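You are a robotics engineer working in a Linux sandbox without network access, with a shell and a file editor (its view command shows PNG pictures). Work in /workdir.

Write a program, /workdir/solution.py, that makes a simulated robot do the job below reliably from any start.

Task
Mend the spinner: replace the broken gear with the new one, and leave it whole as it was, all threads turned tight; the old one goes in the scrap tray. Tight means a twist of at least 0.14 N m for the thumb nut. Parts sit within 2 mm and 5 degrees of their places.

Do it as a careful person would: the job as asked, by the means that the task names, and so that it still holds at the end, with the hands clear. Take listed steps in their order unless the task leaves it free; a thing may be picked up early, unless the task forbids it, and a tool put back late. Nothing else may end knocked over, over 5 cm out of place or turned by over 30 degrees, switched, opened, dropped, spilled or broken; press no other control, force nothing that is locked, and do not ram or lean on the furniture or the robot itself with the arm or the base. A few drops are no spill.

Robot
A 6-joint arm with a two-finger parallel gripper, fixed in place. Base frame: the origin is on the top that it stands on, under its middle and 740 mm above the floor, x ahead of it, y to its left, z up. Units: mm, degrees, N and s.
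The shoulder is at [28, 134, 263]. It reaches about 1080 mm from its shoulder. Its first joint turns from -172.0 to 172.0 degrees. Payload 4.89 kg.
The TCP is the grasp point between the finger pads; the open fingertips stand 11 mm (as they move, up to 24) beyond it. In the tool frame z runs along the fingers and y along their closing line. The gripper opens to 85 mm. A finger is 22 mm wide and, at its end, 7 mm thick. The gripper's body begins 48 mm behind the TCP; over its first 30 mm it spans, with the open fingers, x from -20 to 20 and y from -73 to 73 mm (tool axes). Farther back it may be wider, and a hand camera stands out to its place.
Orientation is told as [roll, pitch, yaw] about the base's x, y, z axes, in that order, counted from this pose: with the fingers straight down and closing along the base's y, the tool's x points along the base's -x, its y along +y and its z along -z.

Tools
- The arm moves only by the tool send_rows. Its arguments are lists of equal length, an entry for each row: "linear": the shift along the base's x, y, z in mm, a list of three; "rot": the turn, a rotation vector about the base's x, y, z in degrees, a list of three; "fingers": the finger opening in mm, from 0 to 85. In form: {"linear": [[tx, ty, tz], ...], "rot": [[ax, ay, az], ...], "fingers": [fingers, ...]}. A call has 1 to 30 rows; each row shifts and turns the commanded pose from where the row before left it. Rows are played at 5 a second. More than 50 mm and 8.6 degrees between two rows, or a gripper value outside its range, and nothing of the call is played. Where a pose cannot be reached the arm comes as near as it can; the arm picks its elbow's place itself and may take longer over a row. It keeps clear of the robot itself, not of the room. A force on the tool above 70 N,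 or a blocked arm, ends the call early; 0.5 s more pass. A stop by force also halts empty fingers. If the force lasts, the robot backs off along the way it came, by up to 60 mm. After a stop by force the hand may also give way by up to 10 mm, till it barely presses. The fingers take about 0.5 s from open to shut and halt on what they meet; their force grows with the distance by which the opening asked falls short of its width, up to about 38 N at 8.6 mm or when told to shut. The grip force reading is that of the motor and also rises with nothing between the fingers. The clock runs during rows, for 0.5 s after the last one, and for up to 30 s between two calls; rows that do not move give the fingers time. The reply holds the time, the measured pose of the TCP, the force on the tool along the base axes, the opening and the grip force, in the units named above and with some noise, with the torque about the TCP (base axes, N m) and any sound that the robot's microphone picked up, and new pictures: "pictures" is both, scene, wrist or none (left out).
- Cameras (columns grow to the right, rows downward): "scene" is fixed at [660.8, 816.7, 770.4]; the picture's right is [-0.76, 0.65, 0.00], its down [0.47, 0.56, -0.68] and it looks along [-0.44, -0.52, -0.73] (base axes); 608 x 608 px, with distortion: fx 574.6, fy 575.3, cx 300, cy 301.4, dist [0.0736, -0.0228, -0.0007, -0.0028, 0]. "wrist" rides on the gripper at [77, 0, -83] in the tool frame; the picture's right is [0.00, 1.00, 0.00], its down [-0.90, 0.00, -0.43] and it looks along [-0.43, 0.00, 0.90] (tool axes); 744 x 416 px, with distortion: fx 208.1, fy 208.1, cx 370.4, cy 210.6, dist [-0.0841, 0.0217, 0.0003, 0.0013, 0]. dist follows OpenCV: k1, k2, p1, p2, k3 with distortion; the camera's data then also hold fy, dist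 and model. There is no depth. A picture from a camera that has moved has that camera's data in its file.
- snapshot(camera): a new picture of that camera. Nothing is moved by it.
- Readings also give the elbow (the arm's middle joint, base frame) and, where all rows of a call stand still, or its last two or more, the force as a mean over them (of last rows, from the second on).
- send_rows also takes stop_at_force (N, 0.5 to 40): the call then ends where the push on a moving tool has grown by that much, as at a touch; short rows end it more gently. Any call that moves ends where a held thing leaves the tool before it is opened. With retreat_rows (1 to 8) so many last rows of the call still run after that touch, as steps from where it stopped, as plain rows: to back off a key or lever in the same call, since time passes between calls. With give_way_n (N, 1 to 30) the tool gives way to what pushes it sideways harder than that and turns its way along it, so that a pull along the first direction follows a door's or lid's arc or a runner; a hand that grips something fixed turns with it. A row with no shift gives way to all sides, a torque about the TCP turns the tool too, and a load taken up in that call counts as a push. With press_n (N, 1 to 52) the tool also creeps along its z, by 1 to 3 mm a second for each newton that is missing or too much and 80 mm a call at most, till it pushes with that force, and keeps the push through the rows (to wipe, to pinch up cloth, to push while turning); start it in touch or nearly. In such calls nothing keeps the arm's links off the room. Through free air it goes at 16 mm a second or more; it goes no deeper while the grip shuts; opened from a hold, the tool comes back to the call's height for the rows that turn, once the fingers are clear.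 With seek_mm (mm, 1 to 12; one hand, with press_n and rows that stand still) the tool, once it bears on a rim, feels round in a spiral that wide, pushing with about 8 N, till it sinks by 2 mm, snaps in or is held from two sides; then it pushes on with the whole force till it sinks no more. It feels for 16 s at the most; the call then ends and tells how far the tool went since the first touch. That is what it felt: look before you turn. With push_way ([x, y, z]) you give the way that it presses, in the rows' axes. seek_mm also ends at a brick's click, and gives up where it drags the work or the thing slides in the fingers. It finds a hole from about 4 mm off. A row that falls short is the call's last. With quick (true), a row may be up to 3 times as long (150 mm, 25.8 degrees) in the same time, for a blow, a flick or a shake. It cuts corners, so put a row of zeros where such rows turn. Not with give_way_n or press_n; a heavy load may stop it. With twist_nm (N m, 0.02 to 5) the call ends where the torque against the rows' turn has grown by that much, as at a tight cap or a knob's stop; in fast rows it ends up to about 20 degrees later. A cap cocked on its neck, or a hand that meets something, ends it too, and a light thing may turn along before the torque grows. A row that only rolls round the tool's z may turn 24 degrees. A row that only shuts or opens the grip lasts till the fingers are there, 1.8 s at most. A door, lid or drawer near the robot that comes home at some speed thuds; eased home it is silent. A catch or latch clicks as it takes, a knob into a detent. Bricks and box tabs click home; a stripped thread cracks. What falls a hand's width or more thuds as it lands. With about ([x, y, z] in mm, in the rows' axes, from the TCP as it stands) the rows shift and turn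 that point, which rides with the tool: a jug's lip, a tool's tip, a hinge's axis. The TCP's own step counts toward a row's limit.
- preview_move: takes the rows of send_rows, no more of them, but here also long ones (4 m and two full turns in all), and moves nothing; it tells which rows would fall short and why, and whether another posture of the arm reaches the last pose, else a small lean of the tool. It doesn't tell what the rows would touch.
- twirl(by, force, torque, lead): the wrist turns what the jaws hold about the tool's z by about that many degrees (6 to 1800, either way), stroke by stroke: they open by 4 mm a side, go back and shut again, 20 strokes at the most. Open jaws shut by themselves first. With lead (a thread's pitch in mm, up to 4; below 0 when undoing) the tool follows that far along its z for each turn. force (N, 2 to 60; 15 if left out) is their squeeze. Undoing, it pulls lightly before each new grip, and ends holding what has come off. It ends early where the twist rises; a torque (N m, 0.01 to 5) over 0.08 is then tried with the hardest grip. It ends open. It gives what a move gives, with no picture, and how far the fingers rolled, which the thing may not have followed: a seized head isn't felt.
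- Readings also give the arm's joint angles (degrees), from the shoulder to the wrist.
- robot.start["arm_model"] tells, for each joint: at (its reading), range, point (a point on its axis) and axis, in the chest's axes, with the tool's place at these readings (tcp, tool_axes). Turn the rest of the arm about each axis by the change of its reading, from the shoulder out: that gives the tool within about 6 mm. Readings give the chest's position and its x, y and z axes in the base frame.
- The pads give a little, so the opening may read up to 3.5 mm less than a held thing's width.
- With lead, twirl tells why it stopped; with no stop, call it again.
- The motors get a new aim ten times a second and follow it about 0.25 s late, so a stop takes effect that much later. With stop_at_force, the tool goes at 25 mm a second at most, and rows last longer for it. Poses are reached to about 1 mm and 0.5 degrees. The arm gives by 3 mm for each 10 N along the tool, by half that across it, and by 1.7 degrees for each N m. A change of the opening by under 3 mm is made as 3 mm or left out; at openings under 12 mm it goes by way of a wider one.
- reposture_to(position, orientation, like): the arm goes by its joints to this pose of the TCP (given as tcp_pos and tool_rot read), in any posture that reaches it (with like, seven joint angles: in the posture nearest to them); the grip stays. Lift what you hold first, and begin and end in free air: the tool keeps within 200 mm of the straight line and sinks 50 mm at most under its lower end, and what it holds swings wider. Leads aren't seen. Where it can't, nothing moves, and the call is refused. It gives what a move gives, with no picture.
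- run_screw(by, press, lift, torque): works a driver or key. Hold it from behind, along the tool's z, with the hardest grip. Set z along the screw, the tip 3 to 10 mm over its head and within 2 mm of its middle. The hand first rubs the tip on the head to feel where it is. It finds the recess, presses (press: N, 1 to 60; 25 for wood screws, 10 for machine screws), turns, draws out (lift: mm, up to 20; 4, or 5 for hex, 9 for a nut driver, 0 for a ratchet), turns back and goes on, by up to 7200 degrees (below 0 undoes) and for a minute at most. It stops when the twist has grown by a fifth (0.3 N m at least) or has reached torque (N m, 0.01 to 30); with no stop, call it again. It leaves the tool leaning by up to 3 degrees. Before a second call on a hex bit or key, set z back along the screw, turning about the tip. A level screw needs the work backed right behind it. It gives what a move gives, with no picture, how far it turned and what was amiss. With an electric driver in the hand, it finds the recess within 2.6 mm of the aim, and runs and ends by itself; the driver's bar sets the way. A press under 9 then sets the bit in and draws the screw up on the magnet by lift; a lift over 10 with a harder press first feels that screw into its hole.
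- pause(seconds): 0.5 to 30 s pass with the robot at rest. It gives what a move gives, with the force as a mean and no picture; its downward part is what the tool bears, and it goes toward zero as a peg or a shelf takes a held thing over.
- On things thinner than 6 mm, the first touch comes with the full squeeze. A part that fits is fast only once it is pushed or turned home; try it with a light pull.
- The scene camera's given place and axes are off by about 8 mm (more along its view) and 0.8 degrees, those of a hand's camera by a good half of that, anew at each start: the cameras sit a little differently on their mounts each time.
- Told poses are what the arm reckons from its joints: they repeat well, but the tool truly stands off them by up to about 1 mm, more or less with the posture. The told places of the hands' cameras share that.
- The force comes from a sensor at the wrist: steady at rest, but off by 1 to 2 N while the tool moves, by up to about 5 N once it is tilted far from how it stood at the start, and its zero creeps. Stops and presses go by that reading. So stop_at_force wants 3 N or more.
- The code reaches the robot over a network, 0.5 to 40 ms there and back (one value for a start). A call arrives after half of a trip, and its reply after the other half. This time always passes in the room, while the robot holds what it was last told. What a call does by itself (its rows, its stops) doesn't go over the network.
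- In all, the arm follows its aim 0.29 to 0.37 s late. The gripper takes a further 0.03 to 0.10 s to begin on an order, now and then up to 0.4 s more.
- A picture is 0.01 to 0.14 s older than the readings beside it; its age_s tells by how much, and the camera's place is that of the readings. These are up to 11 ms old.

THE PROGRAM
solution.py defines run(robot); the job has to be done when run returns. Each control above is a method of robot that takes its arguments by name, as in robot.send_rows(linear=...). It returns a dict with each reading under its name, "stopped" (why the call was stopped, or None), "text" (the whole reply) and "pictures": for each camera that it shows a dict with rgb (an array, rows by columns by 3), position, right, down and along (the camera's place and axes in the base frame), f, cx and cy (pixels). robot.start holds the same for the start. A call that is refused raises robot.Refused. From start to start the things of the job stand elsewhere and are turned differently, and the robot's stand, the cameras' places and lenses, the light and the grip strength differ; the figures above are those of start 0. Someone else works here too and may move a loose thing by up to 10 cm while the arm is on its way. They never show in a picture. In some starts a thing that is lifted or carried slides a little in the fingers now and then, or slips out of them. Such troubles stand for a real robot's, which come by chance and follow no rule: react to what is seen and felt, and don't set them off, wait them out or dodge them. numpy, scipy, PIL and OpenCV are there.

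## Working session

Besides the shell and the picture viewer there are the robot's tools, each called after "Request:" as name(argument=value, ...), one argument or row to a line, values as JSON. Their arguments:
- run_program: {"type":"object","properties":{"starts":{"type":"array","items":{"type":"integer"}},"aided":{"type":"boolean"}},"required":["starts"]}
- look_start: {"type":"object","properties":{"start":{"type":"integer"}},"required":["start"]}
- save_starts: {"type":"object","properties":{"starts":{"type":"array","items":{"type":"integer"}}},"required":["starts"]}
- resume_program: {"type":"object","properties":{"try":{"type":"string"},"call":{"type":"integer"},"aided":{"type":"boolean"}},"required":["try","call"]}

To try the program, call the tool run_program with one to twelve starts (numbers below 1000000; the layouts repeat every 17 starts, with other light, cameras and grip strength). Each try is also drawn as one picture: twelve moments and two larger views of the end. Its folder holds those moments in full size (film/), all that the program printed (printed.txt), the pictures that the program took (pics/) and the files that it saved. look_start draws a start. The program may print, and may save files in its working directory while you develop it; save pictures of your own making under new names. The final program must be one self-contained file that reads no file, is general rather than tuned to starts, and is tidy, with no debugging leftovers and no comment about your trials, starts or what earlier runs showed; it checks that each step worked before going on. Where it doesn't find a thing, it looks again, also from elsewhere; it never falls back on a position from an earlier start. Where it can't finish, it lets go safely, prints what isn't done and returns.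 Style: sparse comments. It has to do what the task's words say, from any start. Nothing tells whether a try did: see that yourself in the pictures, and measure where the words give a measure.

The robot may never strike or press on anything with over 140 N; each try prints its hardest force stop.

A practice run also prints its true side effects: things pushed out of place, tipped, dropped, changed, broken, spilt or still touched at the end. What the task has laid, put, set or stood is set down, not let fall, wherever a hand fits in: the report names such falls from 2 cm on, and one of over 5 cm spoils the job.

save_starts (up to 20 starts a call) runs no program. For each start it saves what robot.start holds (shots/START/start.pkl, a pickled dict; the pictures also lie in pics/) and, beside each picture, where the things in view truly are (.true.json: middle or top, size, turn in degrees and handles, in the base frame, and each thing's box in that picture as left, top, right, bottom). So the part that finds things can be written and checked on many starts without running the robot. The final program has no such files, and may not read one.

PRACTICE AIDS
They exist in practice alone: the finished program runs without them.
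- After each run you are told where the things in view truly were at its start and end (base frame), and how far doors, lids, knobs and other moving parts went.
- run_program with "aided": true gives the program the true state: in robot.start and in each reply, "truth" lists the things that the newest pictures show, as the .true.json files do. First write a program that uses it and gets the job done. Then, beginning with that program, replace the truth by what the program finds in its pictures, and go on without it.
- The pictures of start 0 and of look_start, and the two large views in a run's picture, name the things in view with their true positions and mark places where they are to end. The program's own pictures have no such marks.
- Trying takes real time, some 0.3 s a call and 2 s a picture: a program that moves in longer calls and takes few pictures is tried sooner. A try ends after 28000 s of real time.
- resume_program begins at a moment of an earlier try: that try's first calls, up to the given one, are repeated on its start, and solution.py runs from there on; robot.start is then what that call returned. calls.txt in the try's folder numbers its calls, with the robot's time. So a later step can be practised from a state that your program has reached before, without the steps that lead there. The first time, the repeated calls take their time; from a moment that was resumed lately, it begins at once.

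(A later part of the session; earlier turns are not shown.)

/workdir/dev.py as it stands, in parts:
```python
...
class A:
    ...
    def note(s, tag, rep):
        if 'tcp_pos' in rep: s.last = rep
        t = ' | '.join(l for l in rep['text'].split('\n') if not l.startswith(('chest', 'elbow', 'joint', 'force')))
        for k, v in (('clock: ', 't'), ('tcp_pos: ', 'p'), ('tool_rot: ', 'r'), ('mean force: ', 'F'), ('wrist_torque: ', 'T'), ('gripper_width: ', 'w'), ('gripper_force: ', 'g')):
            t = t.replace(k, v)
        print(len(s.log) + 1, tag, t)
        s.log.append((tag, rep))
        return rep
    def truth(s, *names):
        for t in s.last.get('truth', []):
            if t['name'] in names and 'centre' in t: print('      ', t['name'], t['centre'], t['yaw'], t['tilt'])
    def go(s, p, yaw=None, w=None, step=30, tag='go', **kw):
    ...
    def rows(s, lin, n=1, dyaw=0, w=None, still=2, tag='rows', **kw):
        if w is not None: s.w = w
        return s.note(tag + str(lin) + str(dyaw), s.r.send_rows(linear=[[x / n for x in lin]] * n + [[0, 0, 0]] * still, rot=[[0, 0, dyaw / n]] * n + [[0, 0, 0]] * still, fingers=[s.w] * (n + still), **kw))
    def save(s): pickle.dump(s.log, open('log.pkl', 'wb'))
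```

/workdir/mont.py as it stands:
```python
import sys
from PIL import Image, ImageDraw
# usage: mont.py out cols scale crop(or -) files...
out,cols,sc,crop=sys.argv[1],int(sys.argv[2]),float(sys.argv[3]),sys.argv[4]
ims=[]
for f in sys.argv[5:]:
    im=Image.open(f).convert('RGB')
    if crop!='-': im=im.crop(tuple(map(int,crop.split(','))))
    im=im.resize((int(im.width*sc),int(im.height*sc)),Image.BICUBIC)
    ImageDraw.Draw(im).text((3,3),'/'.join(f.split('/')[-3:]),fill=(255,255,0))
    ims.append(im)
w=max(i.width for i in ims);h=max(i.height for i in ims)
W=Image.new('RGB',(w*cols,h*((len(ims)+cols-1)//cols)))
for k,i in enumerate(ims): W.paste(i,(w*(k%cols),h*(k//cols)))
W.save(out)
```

Request:
resume_program(
  try="004_start0",
  call=65,
  aided=true,
)

```text
start 0: the program ran to its end; ended at 400 s after 37 calls; force stops 0; side effects: spinner gear is still touched; picture: runs/005_start0/film.png
truly, at the start (base frame, mm): crank gear middle [130.0, 475.0, 33.0], turned 90.0 degrees; new gear middle [277.0, 539.0, 19.0], turned -7.0 degrees; colour wheel middle [130.0, 603.0, 33.0], turned 90.0 degrees; thumb nut middle [130.0, 475.0, 59.0], turned 90.0 degrees; thumb nut middle [130.0, 548.0, 59.0], turned 90.0 degrees; thumb nut middle [130.0, 603.0, 59.0], turned 90.0 degrees; broken gear middle [130.0, 548.0, 33.0], turned 90.0 degrees; scrap tray top [299.0, 256.0, 4.0], turned -174.0 degrees; scrap tray middle [299.0, 256.0, 15.0], turned -174.0 degrees
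truly, at the end (base frame, mm): crank gear middle [130.0, 475.0, 33.0], turned 90.0 degrees; new gear middle [130.0, 548.0, 98.0], turned 0.0 degrees; colour wheel middle [251.0, 449.0, 19.0], turned 100.0 degrees; thumb nut middle [130.0, 475.0, 59.0], turned 90.0 degrees; thumb nut middle [260.0, 671.0, 7.0], turned 15.0 degrees; thumb nut middle [245.0, 623.0, 7.0], turned 76.0 degrees; broken gear middle [300.0, 257.0, 23.0], turned 90.0 degrees; scrap tray top [299.0, 256.0, 4.0], turned -174.0 degrees; leaflet middle [-86.0, 438.0, 133.0], turned 84.0 degrees; scrap tray middle [299.0, 256.0, 15.0], turned -174.0 degrees
F[-0.31, -0.22, 0.0] | T[-0.01, -0.03, 0.01] | w36.0 | g0.1
24 rows[0, 0, 0]0 t372.6 | p[129.7, 547.6, 60.1] | r[0.1, 0.2, 90.2] | F[-0.29, -0.34, 0.42] | T[0.04, -0.06, 0.01] | w20.9 | g37.7
25 rows[0, 0, 20]0 t374.7 | p[129.8, 547.8, 79.8] | r[0.1, 0.1, 90.2] | F[-0.31, -0.41, -0.34] | T[0.01, 0.02, -0.01] | w20.9 | g37.8
       crank gear [130.0, 475.0, 33.0] 90.0 0
       broken gear [130.0, 548.0, 52.0] 90.0 0
26 rows[0, 0, 45]0 t377.5 | p[129.8, 547.7, 124.4] | r[0.1, 0.2, 90.2] | F[0.11, -0.35, -0.9] | T[0.05, 0.05, 0.0] | w20.9 | g37.4
       crank gear [130.0, 475.0, 33.0] 90.0 0
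       broken gear [130.0, 548.0, 97.0] 90.0 0
27 go[299 256 125] t380.9 | p[299.3, 255.8, 124.7] | r[-0.2, 0.1, 89.8] | F[0.03, -0.64, -0.44] | T[-0.04, -0.04, 0.01] | w20.9 | g37.0
       broken gear [299.0, 256.0, 97.0] 90.0 0
28 go[299 256  64] t382.6 | p[299.6, 256.4, 64.2] | r[0.2, -0.2, 90.3] | F[-0.08, 0.16, -0.2] | T[0.01, -0.05, 0.01] | w20.9 | g37.2
29 rows[0, 0, -24]0 t384.9 | p[299.7, 256.4, 50.7] | r[0.2, -0.2, 90.3] | T[0.02, -0.03, 0.01] | w20.9 | g37.9 | stopped in row 9: the force on the tool changed by as much as was asked; the commanded pose now lies on the row's line, as far along as the tool got
30 rows[0, 0, 0]0 t386.3 | p[299.7, 256.4, 50.6] | r[0.2, -0.2, 90.3] | F[-0.3, -0.22, 0.82] | T[0.02, -0.02, 0.01] | w36.0 | g0.0
       broken gear [300.0, 257.0, 23.0] 90.0 0
31 go[299 256 110] t387.8 | p[298.4, 255.8, 109.8] | r[-0.2, 0.2, 89.8] | F[-0.66, -0.5, -0.07] | T[-0.01, 0.0, -0.01] | w36.0 | g0.0
32 go[130 548 110] t391.2 | p[130.6, 547.1, 109.5] | r[0.2, -0.2, 89.8] | F[-0.18, 0.0, 0.05] | T[0.04, 0.04, -0.01] | w36.0 | g0.0
33 go[277 539 110] t393.2 | p[276.8, 539.7, 110.1] | r[-0.2, 0.1, 90.3] | F[-0.42, 0.02, 0.33] | T[0.0, -0.1, 0.0] | w36.0 | g0.1
       new gear [277.0, 539.0, 19.0] -7.0 0
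34 go[277 539  46] t394.9 | p[277.3, 538.4, 46.0] | r[0.1, -0.2, 82.9] | F[0.0, 0.27, 0.32] | T[-0.01, 0.02, 0.01] | w36.0 | g0.1
35 rows[0, 0, 0]0 t396.3 | p[277.3, 538.4, 46.1] | r[0.1, -0.2, 82.9] | F[0.0, 0.08, 0.95] | T[-0.07, 0.03, 0.0] | w20.9 | g37.7
36 go[277 539 125] t397.9 | p[277.2, 539.5, 125.2] | r[0.1, -0.1, 82.9] | F[0.32, -0.78, -0.04] | T[0.04, 0.05, -0.01] | w20.9 | g38.0
       new gear [277.0, 540.0, 98.0] -8.0 0
37 go[130 548 125] t399.9 | p[129.9, 547.8, 124.7] | r[0.1, 0.1, 90.2] | F[-0.27, 0.13, -0.26] | T[-0.03, 0.06, 0.01] | w20.9 | g38.1
       crank gear [130.0, 475.0, 33.0] 90.0 0
       new gear [130.0, 548.0, 98.0] 0.0 0
```

```bash
cd /workdir; cat runs/005*/printed.txt | head -32; tail -1 runs/005*/calls.txt;  P=runs/005_start0/pics; python3 mont.py pics/a.png 5 1.7 260,100,480,340 $P/*_wrist.png
```

```text
1 go[130 548 115] t346.6 | p[130.0, 548.2, 116.4] | r[0.0, -0.3, 90.3] | F[-0.19, -0.77, -0.91] | T[0.13, -0.04, -0.01] | w25.2 | g37.9
2 go[260 670 115] t348.8 | p[260.5, 669.6, 114.2] | r[0.1, 0.0, 89.8] | F[-0.09, 0.06, -0.3] | T[0.02, -0.03, 0.03] | w25.2 | g37.7
3 rows[0.3, 0, 0]0 t349.6 | p[260.4, 669.6, 114.3] | r[0.1, 0.0, 89.8] | T[0.02, -0.04, 0.02] | w25.2 | g37.3
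4 rows[0.3, 0, 0]0 t350.4 | p[260.4, 669.6, 114.2] | r[0.1, 0.0, 89.8] | T[0.03, -0.04, 0.02] | w25.2 | g37.8
5 rows[0.3, 0, 0]0 t351.3 | p[261.0, 670.3, 115.2] | r[0.1, 0.0, 89.8] | T[0.02, -0.03, 0.0] | w25.2 | g37.9
6 rows[-0.3, 0, 0]0 t352.1 | p[261.0, 670.3, 115.1] | r[0.1, 0.0, 89.8] | T[0.04, 0.0, 0.0] | w25.2 | g37.8
7 rows[-0.3, 0, 0]0 t352.9 | p[260.4, 669.5, 114.9] | r[0.1, 0.0, 89.8] | T[0.03, -0.07, 0.0] | w25.2 | g37.9
8 rows[-0.3, 0, 0]0 t353.7 | p[260.4, 669.4, 114.9] | r[0.1, 0.0, 89.8] | T[0.05, -0.06, 0.01] | w25.2 | g37.8
9 rows[0, 0.3, 0]0 t354.5 | p[259.6, 670.3, 114.9] | r[0.1, 0.0, 89.8] | T[0.07, -0.06, 0.0] | w25.2 | g37.5
10 rows[0, 0.3, 0]0 t355.4 | p[260.4, 671.0, 114.7] | r[0.1, 0.0, 89.8] | T[0.07, -0.1, 0.01] | w25.2 | g38.0
11 rows[0, 0.3, 0]0 t356.2 | p[260.4, 671.0, 114.7] | r[0.1, 0.0, 89.8] | T[0.11, -0.08, 0.01] | w25.2 | g37.1
12 rows[0, -0.3, 0]0 t357.0 | p[260.4, 670.9, 114.6] | r[0.1, 0.0, 89.8] | T[0.09, -0.09, 0.01] | w25.2 | g37.2
13 rows[0, -0.3, 0]0 t357.8 | p[260.4, 670.9, 114.6] | r[0.1, 0.0, 89.8] | T[0.09, -0.08, 0.02] | w25.2 | g37.5
14 rows[0, -0.3, 0]0 t358.6 | p[259.8, 670.2, 114.5] | r[0.1, 0.0, 89.8] | T[0.05, -0.04, 0.01] | w25.2 | g37.9
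15 rows[0, 0, -0.3]0 t359.5 | p[259.8, 670.2, 114.5] | r[0.1, 0.0, 89.8] | T[0.09, 0.01, 0.0] | w25.2 | g38.2
16 rows[0, 0, -0.3]0 t360.3 | p[259.8, 670.2, 114.5] | r[0.1, 0.0, 89.8] | T[0.08, -0.04, 0.02] | w25.2 | g37.7
17 rows[0, 0, -0.3]0 t361.1 | p[260.5, 669.7, 114.1] | r[0.1, 0.0, 89.8] | T[0.04, -0.06, 0.0] | w25.2 | g37.9
18 go[260 670  32] t362.7 | p[259.6, 670.1, 30.9] | r[-0.3, 0.3, 89.8] | F[-0.04, -0.03, -0.24] | T[0.0, 0.01, 0.0] | w25.2 | g37.2
19 rows[0, 0, -16]0 t364.5 | p[260.1, 670.9, 24.2] | r[-0.3, 0.3, 89.8] | T[0.03, 0.0, 0.0] | w25.2 | g37.7 | stopped in row 6: the force on the tool changed by as much as was asked; the commanded pose now lies on the row's line, as far along as the tool got
20 rows[0, 0, 0]0 t365.9 | p[259.5, 670.1, 24.4] | r[-0.3, 0.3, 89.8] | F[0.31, -0.2, 1.06] | T[0.0, 0.06, 0.0] | w40.1 | g0.0
       thumb nut [130.0, 475.0, 59.0] 90.0 0
       thumb nut [260.0, 671.0, 7.0] 15.0 0
       thumb nut [245.0, 623.0, 7.0] 76.0 0
21 go[260 670 110] t367.6 | p[259.7, 670.4, 109.6] | r[0.1, -0.1, 90.3] | F[-0.09, -0.6, 0.1] | T[0.08, 0.02, -0.01] | w40.1 | g0.2
22 go[130 548 110] t369.8 | p[130.5, 548.1, 110.4] | r[0.0, -0.2, 89.8] | F[-0.12, -0.31, -0.32] | T[-0.03, 0.06, 0.0] | w36.0 | g0.0
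23 go[130 548  60] t371.2 | p[129.7, 547.6, 60.1] | r[0.1, 0.1, 90.2] | F[-0.31, -0.22, 0.0] | T[-0.01, -0.03, 0.01] | w36.0 | g0.1
24 rows[0, 0, 0]0 t372.6 | p[129.7, 547.6, 60.1] | r[0.1, 0.2, 90.2] | F[-0.29, -0.34, 0.42] | T[0.04, -0.06, 0.01] | w20.9 | g37.7
25 rows[0, 0, 20]0 t374.7 | p[129.8, 547.8, 79.8] | r[0.1, 0.1, 90.2] | F[-0.31, -0.41, -0.34] | T[0.01, 0.02, -0.01] | w20.9 | g37.8
       crank gear [130.0, 475.0, 33.0] 90.0 0
       broken gear [130.0, 548.0, 52.0] 90.0 0
26 rows[0, 0, 45]0 t377.5 | p[129.8, 547.7, 124.4] | r[0.1, 0.2, 90.2] | F[0.11, -0.35, -0.9] | T[0.05, 0.05, 0.0] | w20.9 | g37.4
       crank gear [130.0, 475.0, 33.0] 90.0 0
102 399.9 s send_rows
```

View /workdir/pics/a.png

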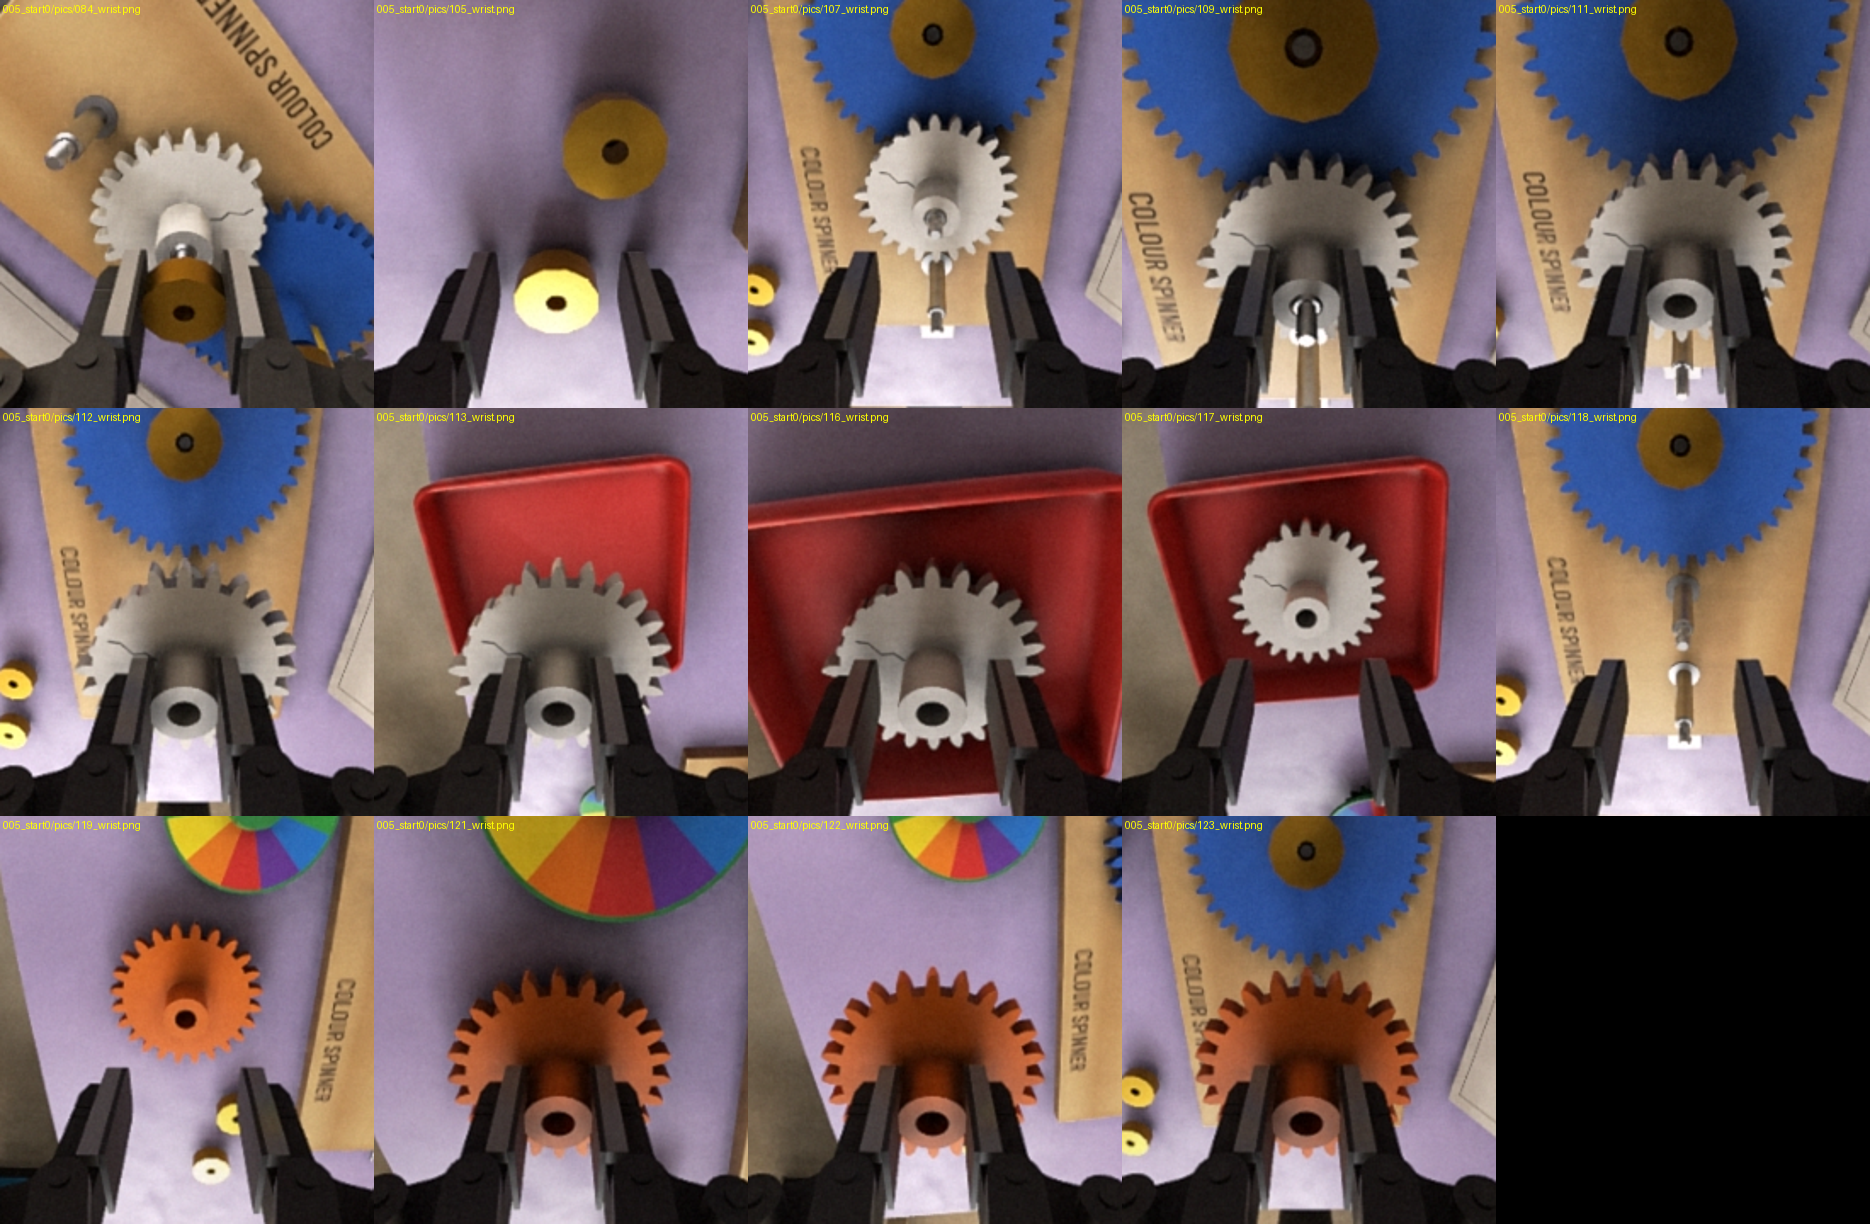

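```bash
cd /workdir; cat > body.py <<'EOF'

def run(robot):
    a = A(robot); a.w = 10
    N = 'thumb nut'; B = 'broken gear'; G = 'new gear'; C = 'crank gear'; W = 'colour wheel'
    Z = [0, 0, 0]
    for dx, dy, yaw in ((3.5, 0, 90), (2.0, 0, 90), (0, 2.0, 90), (0, 1.2, 97)):
        a.go([130 + dx, 548 + dy, 118], yaw)
        a.rows([0, 0, -60], n=20, still=0, stop_at_force=5)
        a.rows(Z, pictures='wrist'); a.truth(G, C)
        a.rows([0, 0, 118 - a.last['tcp_pos'][2]], n=6)
    a.go([130, 548, 118], 105)
    a.rows([0, 0, -60], n=20, still=0, stop_at_force=5)
    a.rows(Z, pictures='wrist'); a.truth(G, C)
    a.rows(Z, n=10, dyaw=-15, press_n=4, pictures='wrist'); a.truth(G, C)
    a.rows(Z, n=10, press_n=4, pictures='wrist'); a.truth(G, C)
    a.rows(Z, w=36)
    a.rows([0, 0, 50], n=3, pictures='wrist'); a.truth(G, C, W)
    a.go([251, 449, 110], 90, pictures='wrist'); a.truth(W)
    w = [t for t in a.last['truth'] if t['name'] == W][0]
    a.go([w['centre'][0], w['centre'][1], 49], w['yaw'])
    a.rows(Z, w=10)
    a.rows([0, 0, 76], n=4)
    a.go([130, 603, 125], 105, pictures='wrist'); a.truth(W)
    a.rows([0, 0, -65], n=20, still=0, stop_at_force=5)
    a.rows(Z, pictures='wrist'); a.truth(G, C, W)
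    a.rows(Z, n=10, dyaw=-15, press_n=4, pictures='wrist'); a.truth(G, C, W)
    a.rows(Z, n=10, press_n=4, pictures='wrist'); a.truth(G, C, W)
    a.rows(Z, w=36)
    a.rows([0, 0, 50], n=3, pictures='both'); a.truth(G, C, W)
    a.go([260, 671, 110], 90, w=40)
    a.go([260, 671, 27], 90)
    a.rows(Z, w=10, pictures='wrist')
    a.rows([0, 0, 76], n=4)
    a.go([130, 548, 103], 90, pictures='wrist'); a.truth(N)
    a.save()
EOF
cat dev.py body.py > solution.py
```

```text
(no output)
```

Request:
resume_program(
  try="005_start0",
  call=102,
  aided=true,
)

```text
start 0: the program ran to its end; ended at 473 s after 39 calls; force stops 0; side effects: spinner nut1 is still touched; picture: runs/006_start0/film.png
truly, at the start (base frame, mm): crank gear middle [130.0, 475.0, 33.0], turned 90.0 degrees; new gear middle [277.0, 539.0, 19.0], turned -7.0 degrees; colour wheel middle [130.0, 603.0, 33.0], turned 90.0 degrees; thumb nut middle [130.0, 475.0, 59.0], turned 90.0 degrees; thumb nut middle [130.0, 548.0, 59.0], turned 90.0 degrees; thumb nut middle [130.0, 603.0, 59.0], turned 90.0 degrees; broken gear middle [130.0, 548.0, 33.0], turned 90.0 degrees; scrap tray top [299.0, 256.0, 4.0], turned -174.0 degrees; scrap tray middle [299.0, 256.0, 15.0], turned -174.0 degrees
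truly, at the end (base frame, mm): crank gear middle [130.0, 475.0, 33.0], turned 89.0 degrees; new gear middle [130.0, 548.0, 33.0], turned 0.0 degrees; colour wheel middle [130.0, 602.0, 33.0], turned 89.0 degrees; thumb nut middle [130.0, 475.0, 59.0], turned 90.0 degrees; thumb nut middle [130.0, 549.0, 83.0], turned 16.0 degrees; thumb nut middle [245.0, 623.0, 7.0], turned 76.0 degrees; broken gear middle [299.0, 257.0, 23.0], turned 89.0 degrees; scrap tray top [299.0, 256.0, 4.0], turned -174.0 degrees; leaflet middle [-86.0, 438.0, 133.0], turned 84.0 degrees; scrap tray middle [299.0, 256.0, 15.0], turned -174.0 degrees
T[0.03, -0.01, -0.01] | w20.9 | g37.6
28 go[130 603 125] t451.1 | p[129.2, 603.2, 124.7] | r[0.0, -0.4, 105.0] | F[-0.56, 0.14, 0.29] | T[0.06, -0.01, 0.0] | w20.9 | g37.5
       colour wheel [130.0, 604.0, 94.0] 105.0 1
29 rows[0, 0, -65]0 t453.6 | p[129.3, 602.7, 101.1] | r[-0.1, -0.4, 105.0] | T[0.02, 0.01, -0.01] | w20.9 | g37.4 | stopped in row 10: the force on the tool changed by as much as was asked; the commanded pose now lies on the row's line, as far along as the tool got
30 rows[0, 0, 0]0 t454.9 | p[129.4, 602.7, 101.1] | r[-0.1, -0.4, 105.0] | F[-0.08, -0.3, 0.07] | T[0.03, 0.0, -0.02] | w20.9 | g37.5
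       crank gear [130.0, 475.0, 33.0] 89.0 0
       new gear [130.0, 548.0, 33.0] 0.0 0
       colour wheel [130.0, 603.0, 70.0] 105.0 1
31 rows[0, 0, 0]-15 t457.9 | p[129.7, 602.4, 89.2] | r[0.0, -0.2, 89.9] | F[-0.93, -1.07, 0.39] | T[-0.1, 0.06, 0.01] | w20.9 | g38.4
       crank gear [130.0, 475.0, 33.0] 89.0 0
       new gear [130.0, 548.0, 33.0] 0.0 0
       colour wheel [130.0, 603.0, 58.0] 90.0 1
32 rows[0, 0, 0]0 t460.9 | p[129.8, 602.7, 83.5] | r[0.0, -0.1, 90.0] | F[-1.83, -2.86, 1.2] | T[-0.04, 0.08, 0.01] | w20.9 | g38.4
       crank gear [130.0, 475.0, 33.0] 89.0 0
       new gear [130.0, 548.0, 33.0] 0.0 0
       colour wheel [130.0, 603.0, 53.0] 90.0 1
33 rows[0, 0, 0]0 t462.4 | p[129.8, 602.7, 82.8] | r[0.0, -0.1, 90.0] | F[-0.15, -0.48, 0.75] | T[-0.02, 0.06, 0.0] | w35.5 | g0.1
34 rows[0, 0, 50]0 t464.0 | p[129.9, 602.9, 132.9] | r[-0.1, -0.2, 90.0] | F[-0.33, -0.27, -0.01] | T[-0.01, -0.06, -0.01] | w36.0 | g0.1
       crank gear [130.0, 475.0, 33.0] 89.0 0
       new gear [130.0, 548.0, 33.0] 0.0 0
       colour wheel [130.0, 602.0, 33.0] 89.0 0
35 go[260 671 110] t466.0 | p[259.6, 671.6, 109.8] | r[-0.1, -0.2, 90.0] | F[-0.16, 0.21, -0.12] | T[-0.03, -0.06, -0.01] | w40.1 | g0.0
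36 go[260 671  27] t467.6 | p[260.4, 670.5, 27.4] | r[0.3, 0.2, 90.0] | F[0.34, 0.17, 0.34] | T[0.02, 0.08, 0.0] | w39.6 | g0.0
37 rows[0, 0, 0]0 t469.1 | p[260.4, 670.5, 27.5] | r[0.3, 0.2, 90.0] | F[0.09, -0.1, 0.8] | T[0.02, 0.05, -0.01] | w25.2 | g37.7
38 rows[0, 0, 76]0 t470.9 | p[260.6, 670.0, 102.7] | r[0.2, 0.2, 90.0] | F[-0.24, -0.43, -0.45] | T[0.03, 0.0, -0.01] | w25.2 | g37.7
39 go[130 548 103] t473.1 | p[129.3, 549.0, 103.0] | r[0.0, -0.1, 89.9] | F[-0.31, -0.59, 0.01] | T[0.05, 0.04, 0.0] | w25.2 | g38.0
       thumb nut [130.0, 475.0, 59.0] 90.0 0
       thumb nut [130.0, 549.0, 83.0] 16.0 1
       thumb nut [245.0, 623.0, 7.0] 76.0 0
```

```bash
cd /workdir; cat runs/006*/printed.txt | sed 's/the force on the tool changed.*/FORCE/' | head -60; tail -1 runs/006*/calls.txt;  P=runs/006_start0/pics; python3 mont.py pics/a.png 6 1.4 260,100,480,340 $P/*_wrist.png
```

```text
1 go[133.5 548.  118. ] t400.0 | p[132.3, 548.2, 118.3] | r[0.4, 0.2, 90.1] | F[-2.65, -0.22, 0.52] | T[-0.04, 0.15, 0.01] | w20.9 | g37.9
2 rows[0, 0, -60]0 t401.5 | p[132.5, 548.0, 108.6] | r[0.5, 0.1, 90.1] | T[-0.07, 0.06, 0.0] | w20.9 | g37.4 | stopped in row 5: FORCE
3 rows[0, 0, 0]0 t402.8 | p[132.4, 548.1, 108.7] | r[0.5, 0.2, 90.1] | F[0.11, 0.29, 0.21] | T[-0.08, -0.01, 0.01] | w20.9 | g37.4
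       crank gear [130.0, 475.0, 33.0] 90.0 0
       new gear [132.0, 548.0, 71.0] 0.0 1
4 rows[0, 0, 9.299999999999997]0 t405.0 | p[132.6, 547.9, 118.2] | r[0.2, 0.0, 90.1] | F[-1.19, 0.63, -0.7] | T[-0.05, -0.02, -0.01] | w20.9 | g37.2
5 go[132. 548. 118.] t406.2 | p[132.6, 547.8, 118.2] | r[0.2, 0.1, 90.2] | F[-1.0, 0.58, -0.6] | T[-0.05, -0.01, 0.0] | w20.9 | g37.8
6 rows[0, 0, -60]0 t407.8 | p[132.1, 548.3, 108.3] | r[0.4, 0.1, 90.2] | T[0.05, 0.13, 0.01] | w20.9 | g38.0 | stopped in row 6: FORCE
7 rows[0, 0, 0]0 t409.1 | p[132.4, 548.3, 108.6] | r[0.4, 0.1, 90.2] | F[-2.59, -0.07, 1.17] | T[0.02, 0.05, 0.0] | w20.9 | g38.1
       crank gear [130.0, 475.0, 33.0] 90.0 0
       new gear [132.0, 548.0, 71.0] 0.0 1
8 rows[0, 0, 9.400000000000006]0 t411.3 | p[132.4, 548.3, 117.3] | r[0.1, 0.1, 90.2] | F[-0.28, -0.43, -0.52] | T[0.05, 0.0, -0.02] | w20.9 | g37.4
9 go[130. 550. 118.] t412.5 | p[130.5, 549.8, 118.4] | r[0.2, 0.1, 90.2] | F[-0.29, -0.64, -0.52] | T[0.11, -0.01, -0.01] | w20.9 | g37.7
10 rows[0, 0, -60]0 t415.2 | p[129.9, 548.9, 91.5] | r[-0.1, -0.1, 89.7] | T[-0.05, 0.06, 0.02] | w20.9 | g37.7 | stopped in row 11: FORCE
11 rows[0, 0, 0]0 t416.4 | p[130.0, 549.1, 91.6] | r[0.0, 0.0, 89.7] | F[-1.56, -2.51, 0.03] | T[-0.09, 0.13, 0.02] | w20.9 | g38.3
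       crank gear [130.0, 475.0, 33.0] 90.0 0
       new gear [130.0, 548.0, 54.0] -1.0 3
12 rows[0, 0, 26.400000000000006]0 t418.7 | p[130.3, 549.5, 118.2] | r[-0.1, -0.2, 89.7] | F[-0.07, 0.01, -0.57] | T[-0.01, 0.0, -0.01] | w20.9 | g37.7
13 go[130.  549.2 118. ] t419.9 | p[130.4, 549.5, 117.9] | r[0.2, 0.2, 97.0] | F[-0.19, -0.21, -0.66] | T[-0.01, 0.01, 0.0] | w20.9 | g38.1
14 rows[0, 0, -60]0 t422.7 | p[130.0, 549.2, 90.9] | r[0.2, 0.3, 96.9] | T[-0.02, -0.02, 0.0] | w20.9 | g37.6 | stopped in row 11: FORCE
15 rows[0, 0, 0]0 t423.9 | p[130.0, 549.2, 91.1] | r[0.2, 0.3, 97.0] | F[0.11, -0.71, 0.16] | T[-0.04, -0.01, 0.01] | w20.9 | g37.4
       crank gear [130.0, 475.0, 33.0] 90.0 0
       new gear [130.0, 548.0, 53.0] 7.0 3
16 rows[0, 0, 26.900000000000006]0 t426.1 | p[130.0, 549.3, 118.4] | r[0.2, 0.2, 96.9] | F[-0.33, -0.07, -0.61] | T[-0.01, -0.02, -0.02] | w20.9 | g37.7
17 go[130 548 118] t427.6 | p[130.0, 547.6, 117.9] | r[-0.2, -0.1, 105.1] | F[-0.12, 0.17, -0.47] | T[-0.02, -0.02, -0.01] | w20.9 | g37.6
18 rows[0, 0, -60]0 t431.2 | p[129.9, 548.1, 77.3] | r[-0.2, -0.2, 105.1] | T[0.01, -0.02, 0.0] | w20.9 | g38.3 | stopped in row 16: FORCE
19 rows[0, 0, 0]0 t432.4 | p[129.9, 548.1, 77.4] | r[-0.2, -0.2, 105.1] | F[-0.21, 0.04, 0.73] | T[-0.01, -0.04, 0.0] | w20.9 | g36.9
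       crank gear [130.0, 475.0, 33.0] 90.0 1
       new gear [130.0, 548.0, 40.0] 15.0 1
20 rows[0, 0, 0]-15 t435.5 | p[129.6, 548.1, 72.2] | r[-0.3, -0.2, 90.2] | F[-0.27, -0.43, 1.17] | T[-0.06, 0.02, 0.01] | w20.9 | g37.7
       crank gear [130.0, 475.0, 33.0] 89.0 0
       new gear [130.0, 548.0, 35.0] 0.0 1
21 rows[0, 0, 0]0 t438.5 | p[129.6, 548.2, 70.5] | r[-0.3, -0.2, 90.2] | F[-0.5, -0.49, 2.69] | T[-0.03, -0.04, 0.0] | w20.9 | g38.1
       crank gear [130.0, 475.0, 33.0] 89.0 0
       new gear [130.0, 548.0, 33.0] 0.0 1
22 rows[0, 0, 0]0 t439.9 | p[129.7, 548.0, 69.5] | r[-0.3, -0.2, 90.2] | F[-0.29, 0.09, 1.13] | T[-0.04, -0.02, 0.01] | w35.5 | g0.1
23 rows[0, 0, 50]0 t441.6 | p[129.9, 548.1, 119.5] | r[-0.3, -0.2, 90.2] | F[-0.41, -0.22, -0.49] | T[0.04, -0.02, -0.01] | w35.5 | g0.1
       crank gear [130.0, 475.0, 33.0] 89.0 0
       new gear [130.0, 548.0, 33.0] 0.0 0
       colour wheel [251.0, 449.0, 19.0] 100.0 0
24 go[251 449 110] t443.8 | p[251.3, 449.0, 109.6] | r[0.0, 0.2, 90.2] | F[0.1, 0.02, 0.21] | T[-0.07, -0.02, 0.0] | w35.5 | g0.0
       colour wheel [251.0, 449.0, 19.0] 100.0 0
25 go[251. 449.  49.] t445.4 | p[251.1, 449.3, 49.5] | r[0.1, 0.3, 99.9] | F[0.32, -0.04, 0.19] | T[0.05, 0.04, 0.01] | w35.5 | g0.0
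26 rows[0, 0, 0]0 t446.8 | p[251.1, 449.3, 49.7] | r[0.1, 0.3, 99.9] | F[0.16, -0.43, 0.92] | T[0.04, 0.07, 0.0] | w20.9 | g37.9
27 rows[0, 0, 76]0 t448.7 | p[251.0, 449.0, 125.5] | r[0.1, 0.3, 99.9] | F[-0.35, -0.37, 0.32] | T[0.03, -0.01, -0.01] | w20.9 | g37.6
28 go[130 603 125] t451.1 | p[129.2, 603.2, 124.7] | r[0.0, -0.4, 105.0] | F[-0.56, 0.14, 0.29] | T[0.06, -0.01, 0.0] | w20.9 | g37.5
       colour wheel [130.0, 604.0, 94.0] 105.0 1
29 rows[0, 0, -65]0 t453.6 | p[129.3, 602.7, 101.1] | r[-0.1, -0.4, 105.0] | T[0.02, 0.01, -0.01] | w20.9 | g37.4 | stopped in row 10: FORCE
30 rows[0, 0, 0]0 t454.9 | p[129.4, 602.7, 101.1] | r[-0.1, -0.4, 105.0] | F[-0.08, -0.3, 0.07] | T[0.03, 0.0, -0.02] | w20.9 | g37.5
       crank gear [130.0, 475.0, 33.0] 89.0 0
       new gear [130.0, 548.0, 33.0] 0.0 0
       colour wheel [130.0, 603.0, 70.0] 105.0 1
31 rows[0, 0, 0]-15 t457.9 | p[129.7, 602.4, 89.2] | r[0.0, -0.2, 89.9] | F[-0.93, -1.07, 0.39] | T[-0.1, 0.06, 0.01] | w20.9 | g38.4
       crank gear [130.0, 475.0, 33.0] 89.0 0
       new gear [130.0, 548.0, 33.0] 0.0 0
       colour wheel [130.0, 603.0, 58.0] 90.0 1
32 rows[0, 0, 0]0 t460.9 | p[129.8, 602.7, 83.5] | r[0.0, -0.1, 90.0] | F[-1.83, -2.86, 1.2] | T[-0.04, 0.08, 0.01] | w20.9 | g38.4
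       crank gear [130.0, 475.0, 33.0] 89.0 0
       new gear [130.0, 548.0, 33.0] 0.0 0
       colour wheel [130.0, 603.0, 53.0] 90.0 1
141 473.1 s send_rows
```

View /workdir/pics/a.png

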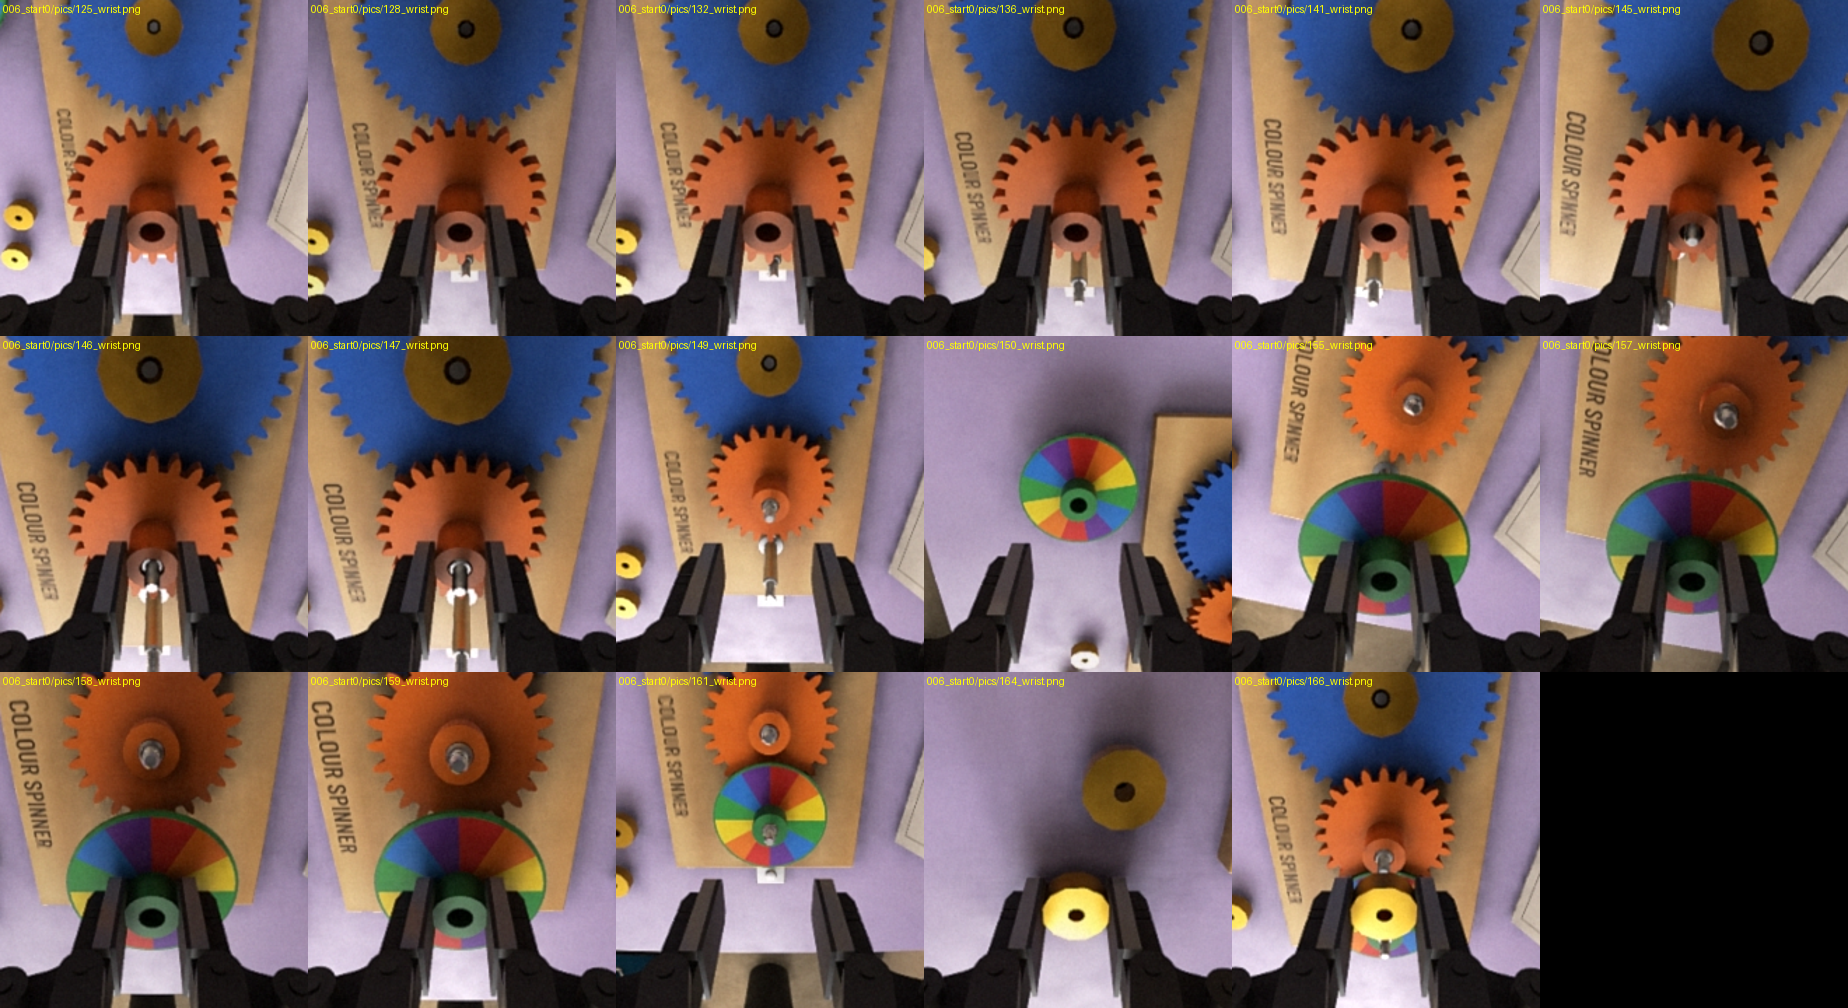

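```bash
cd /workdir; cat > body.py <<'EOF'

def run(robot):
    a = A(robot); a.w = 10
    N = 'thumb nut'; B = 'broken gear'; G = 'new gear'; C = 'crank gear'; W = 'colour wheel'
    Z = [0, 0, 0]
    def nut():
        for t in a.last['truth']:
            if t['name'] == N and abs(t['centre'][1] - 548) < 20: print('       ', t['centre'], t['yaw'], t['tilt'])
    for dx, dy in ((3.5, 0), (2.0, 0), (1.0, 0), (0, 1.5)):
        a.go([130 + dx, 548 + dy, 96], 90)
        a.rows([0, 0, -16], n=10, still=0, stop_at_force=5)
        a.rows(Z, pictures='wrist'); nut()
        a.rows([0, 0, 96 - a.last['tcp_pos'][2]], n=3)
    y0 = a.last['tool_rot'][2] + a.last['joint angles'][6] + 160
    a.go([130, 548, 96], y0)
    a.go([130, 548, 96], y0)
    a.rows([0, 0, -16], n=10, still=0, stop_at_force=5)
    a.rows(Z, pictures='wrist'); nut()
    for k in range(10):
        r = a.note('stroke', robot.send_rows(linear=[Z] * 24, rot=[Z] + [[0, 0, -320 / 22]] * 22 + [Z], fingers=[10] * 24, press_n=5, twist_nm=0.1))
        a.w = 10
        a.rows(Z, pictures='wrist'); nut()
        if r['stopped']: break
        if k < 2:
            a.rows([0, 0, 2.5]); a.rows([0, 0, -2.5])
        a.note('back', robot.send_rows(linear=[Z] * 15, rot=[Z] + [[0, 0, 320 / 14]] * 14, fingers=[36] * 15))
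    for k in range(6):
        a.rows(Z, n=2, dyaw=-2, still=3)
    a.rows(Z, pictures='wrist'); nut()
    a.save()
EOF
cat dev.py body.py > solution.py
```

```text
(no output)
```

Request:
resume_program(
  try="006_start0",
  call=141,
  aided=true,
)

```text
start 0: the program ran to its end; ended at 602 s after 51 calls; force stops 0; side effects: spinner nut1 is still touched; picture: runs/007_start0/film.png
truly, at the start (base frame, mm): crank gear middle [130.0, 475.0, 33.0], turned 90.0 degrees; new gear middle [277.0, 539.0, 19.0], turned -7.0 degrees; colour wheel middle [130.0, 603.0, 33.0], turned 90.0 degrees; thumb nut middle [130.0, 475.0, 59.0], turned 90.0 degrees; thumb nut middle [130.0, 548.0, 59.0], turned 90.0 degrees; thumb nut middle [130.0, 603.0, 59.0], turned 90.0 degrees; broken gear middle [130.0, 548.0, 33.0], turned 90.0 degrees; scrap tray top [299.0, 256.0, 4.0], turned -174.0 degrees; scrap tray middle [299.0, 256.0, 15.0], turned -174.0 degrees
truly, at the end (base frame, mm): crank gear middle [130.0, 475.0, 33.0], turned 89.0 degrees; new gear middle [130.0, 548.0, 33.0], turned 0.0 degrees; colour wheel middle [130.0, 602.0, 33.0], turned 89.0 degrees; thumb nut middle [130.0, 475.0, 59.0], turned 90.0 degrees; thumb nut middle [130.0, 548.0, 59.0], turned 154.0 degrees; thumb nut middle [245.0, 623.0, 7.0], turned 76.0 degrees; broken gear middle [299.0, 257.0, 23.0], turned 89.0 degrees; scrap tray top [299.0, 256.0, 4.0], turned -174.0 degrees; leaflet middle [-86.0, 438.0, 133.0], turned 84.0 degrees; scrap tray middle [299.0, 256.0, 15.0], turned -174.0 degrees
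0.11, -0.05, -0.01] | w36.5 | g0.0
34 stroke t555.2 | p[129.7, 548.0, 77.5] | r[-0.1, -0.2, -91.3] | T[-0.09, 0.0, 0.01] | w25.2 | g37.7
35 rows[0, 0, 0]0 t556.4 | p[129.7, 548.0, 77.5] | r[-0.1, -0.2, -91.4] | F[-0.14, -0.36, 3.44] | T[-0.1, 0.01, 0.02] | w25.2 | g37.8
        [130.0, 548.0, 62.0] -46.0 0
36 back t560.4 | p[129.7, 547.8, 76.1] | r[-0.2, -0.1, -131.2] | T[-0.03, -0.02, 0.01] | w36.0 | g0.1
37 stroke t566.6 | p[129.8, 547.8, 75.3] | r[-0.1, -0.1, -91.7] | T[0.03, 0.03, 0.01] | w25.7 | g37.4
38 rows[0, 0, 0]0 t567.8 | p[129.8, 547.8, 75.3] | r[-0.1, -0.1, -91.7] | F[-1.0, -1.19, 5.95] | T[0.04, 0.02, 0.03] | w25.7 | g37.4
        [130.0, 548.0, 61.0] -6.0 0
39 back t572.0 | p[129.7, 548.0, 73.8] | r[-0.1, 0.0, -131.4] | T[0.13, -0.05, -0.01] | w36.5 | g0.1
40 stroke t579.9 | p[129.6, 547.9, 72.9] | r[-0.1, -0.1, -91.6] | T[0.01, -0.03, -0.01] | w25.7 | g37.6
41 rows[0, 0, 0]0 t581.1 | p[129.6, 547.9, 72.9] | r[-0.1, -0.1, -91.6] | F[-0.64, -1.49, 5.73] | T[-0.03, 0.0, -0.02] | w25.7 | g37.7
        [130.0, 548.0, 60.0] 34.0 0
42 back t585.4 | p[129.5, 548.0, 71.3] | r[-0.4, -0.4, -131.3] | T[0.02, -0.1, 0.01] | w36.5 | g0.1
43 stroke t590.1 | p[129.9, 548.2, 70.8] | r[0.0, -0.2, 0.2] | T[0.02, -0.04, -0.2] | w24.7 | g38.0 | stopped in row 19: the torque grew by the amount asked; the commanded pose is now the measured one
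44 rows[0, 0, 0]0 t591.4 | p[129.9, 548.2, 70.8] | r[0.0, -0.2, 0.3] | F[-0.06, -0.19, 0.57] | T[0.04, -0.03, -0.2] | w24.7 | g37.6
        [130.0, 548.0, 59.0] 165.0 0
45 rows[0, 0, 0]-2 t593.0 | p[129.9, 548.1, 70.8] | r[0.0, -0.2, -1.0] | F[-0.32, -0.28, 0.73] | T[0.0, -0.05, 0.2] | w24.7 | g38.0
46 rows[0, 0, 0]-2 t594.6 | p[129.9, 548.1, 70.8] | r[0.0, -0.2, -3.0] | F[-0.52, -0.39, 0.47] | T[0.01, -0.07, 0.18] | w24.7 | g37.6
47 rows[0, 0, 0]-2 t596.2 | p[129.9, 548.1, 70.8] | r[0.0, -0.2, -4.9] | F[-0.09, -0.62, 0.55] | T[0.07, -0.03, 0.17] | w24.7 | g38.0
48 rows[0, 0, 0]-2 t597.8 | p[129.9, 548.1, 70.8] | r[0.1, -0.2, -6.8] | F[-0.25, -1.21, 0.28] | T[0.15, -0.05, 0.17] | w24.7 | g37.7
49 rows[0, 0, 0]-2 t599.5 | p[129.9, 548.1, 70.8] | r[0.1, -0.2, -9.1] | F[-0.24, -0.55, 0.28] | T[0.07, -0.05, 0.22] | w24.7 | g37.5
50 rows[0, 0, 0]-2 t601.1 | p[129.9, 548.1, 70.8] | r[0.2, -0.2, -10.9] | F[-0.44, -0.62, 0.05] | T[0.08, -0.08, 0.2] | w24.7 | g37.5
51 rows[0, 0, 0]0 t602.3 | p[129.9, 548.1, 70.8] | r[0.2, -0.3, -11.0] | F[-0.52, -0.64, -0.04] | T[0.08, -0.1, 0.18] | w24.7 | g37.5
        [130.0, 548.0, 59.0] 154.0 0
```

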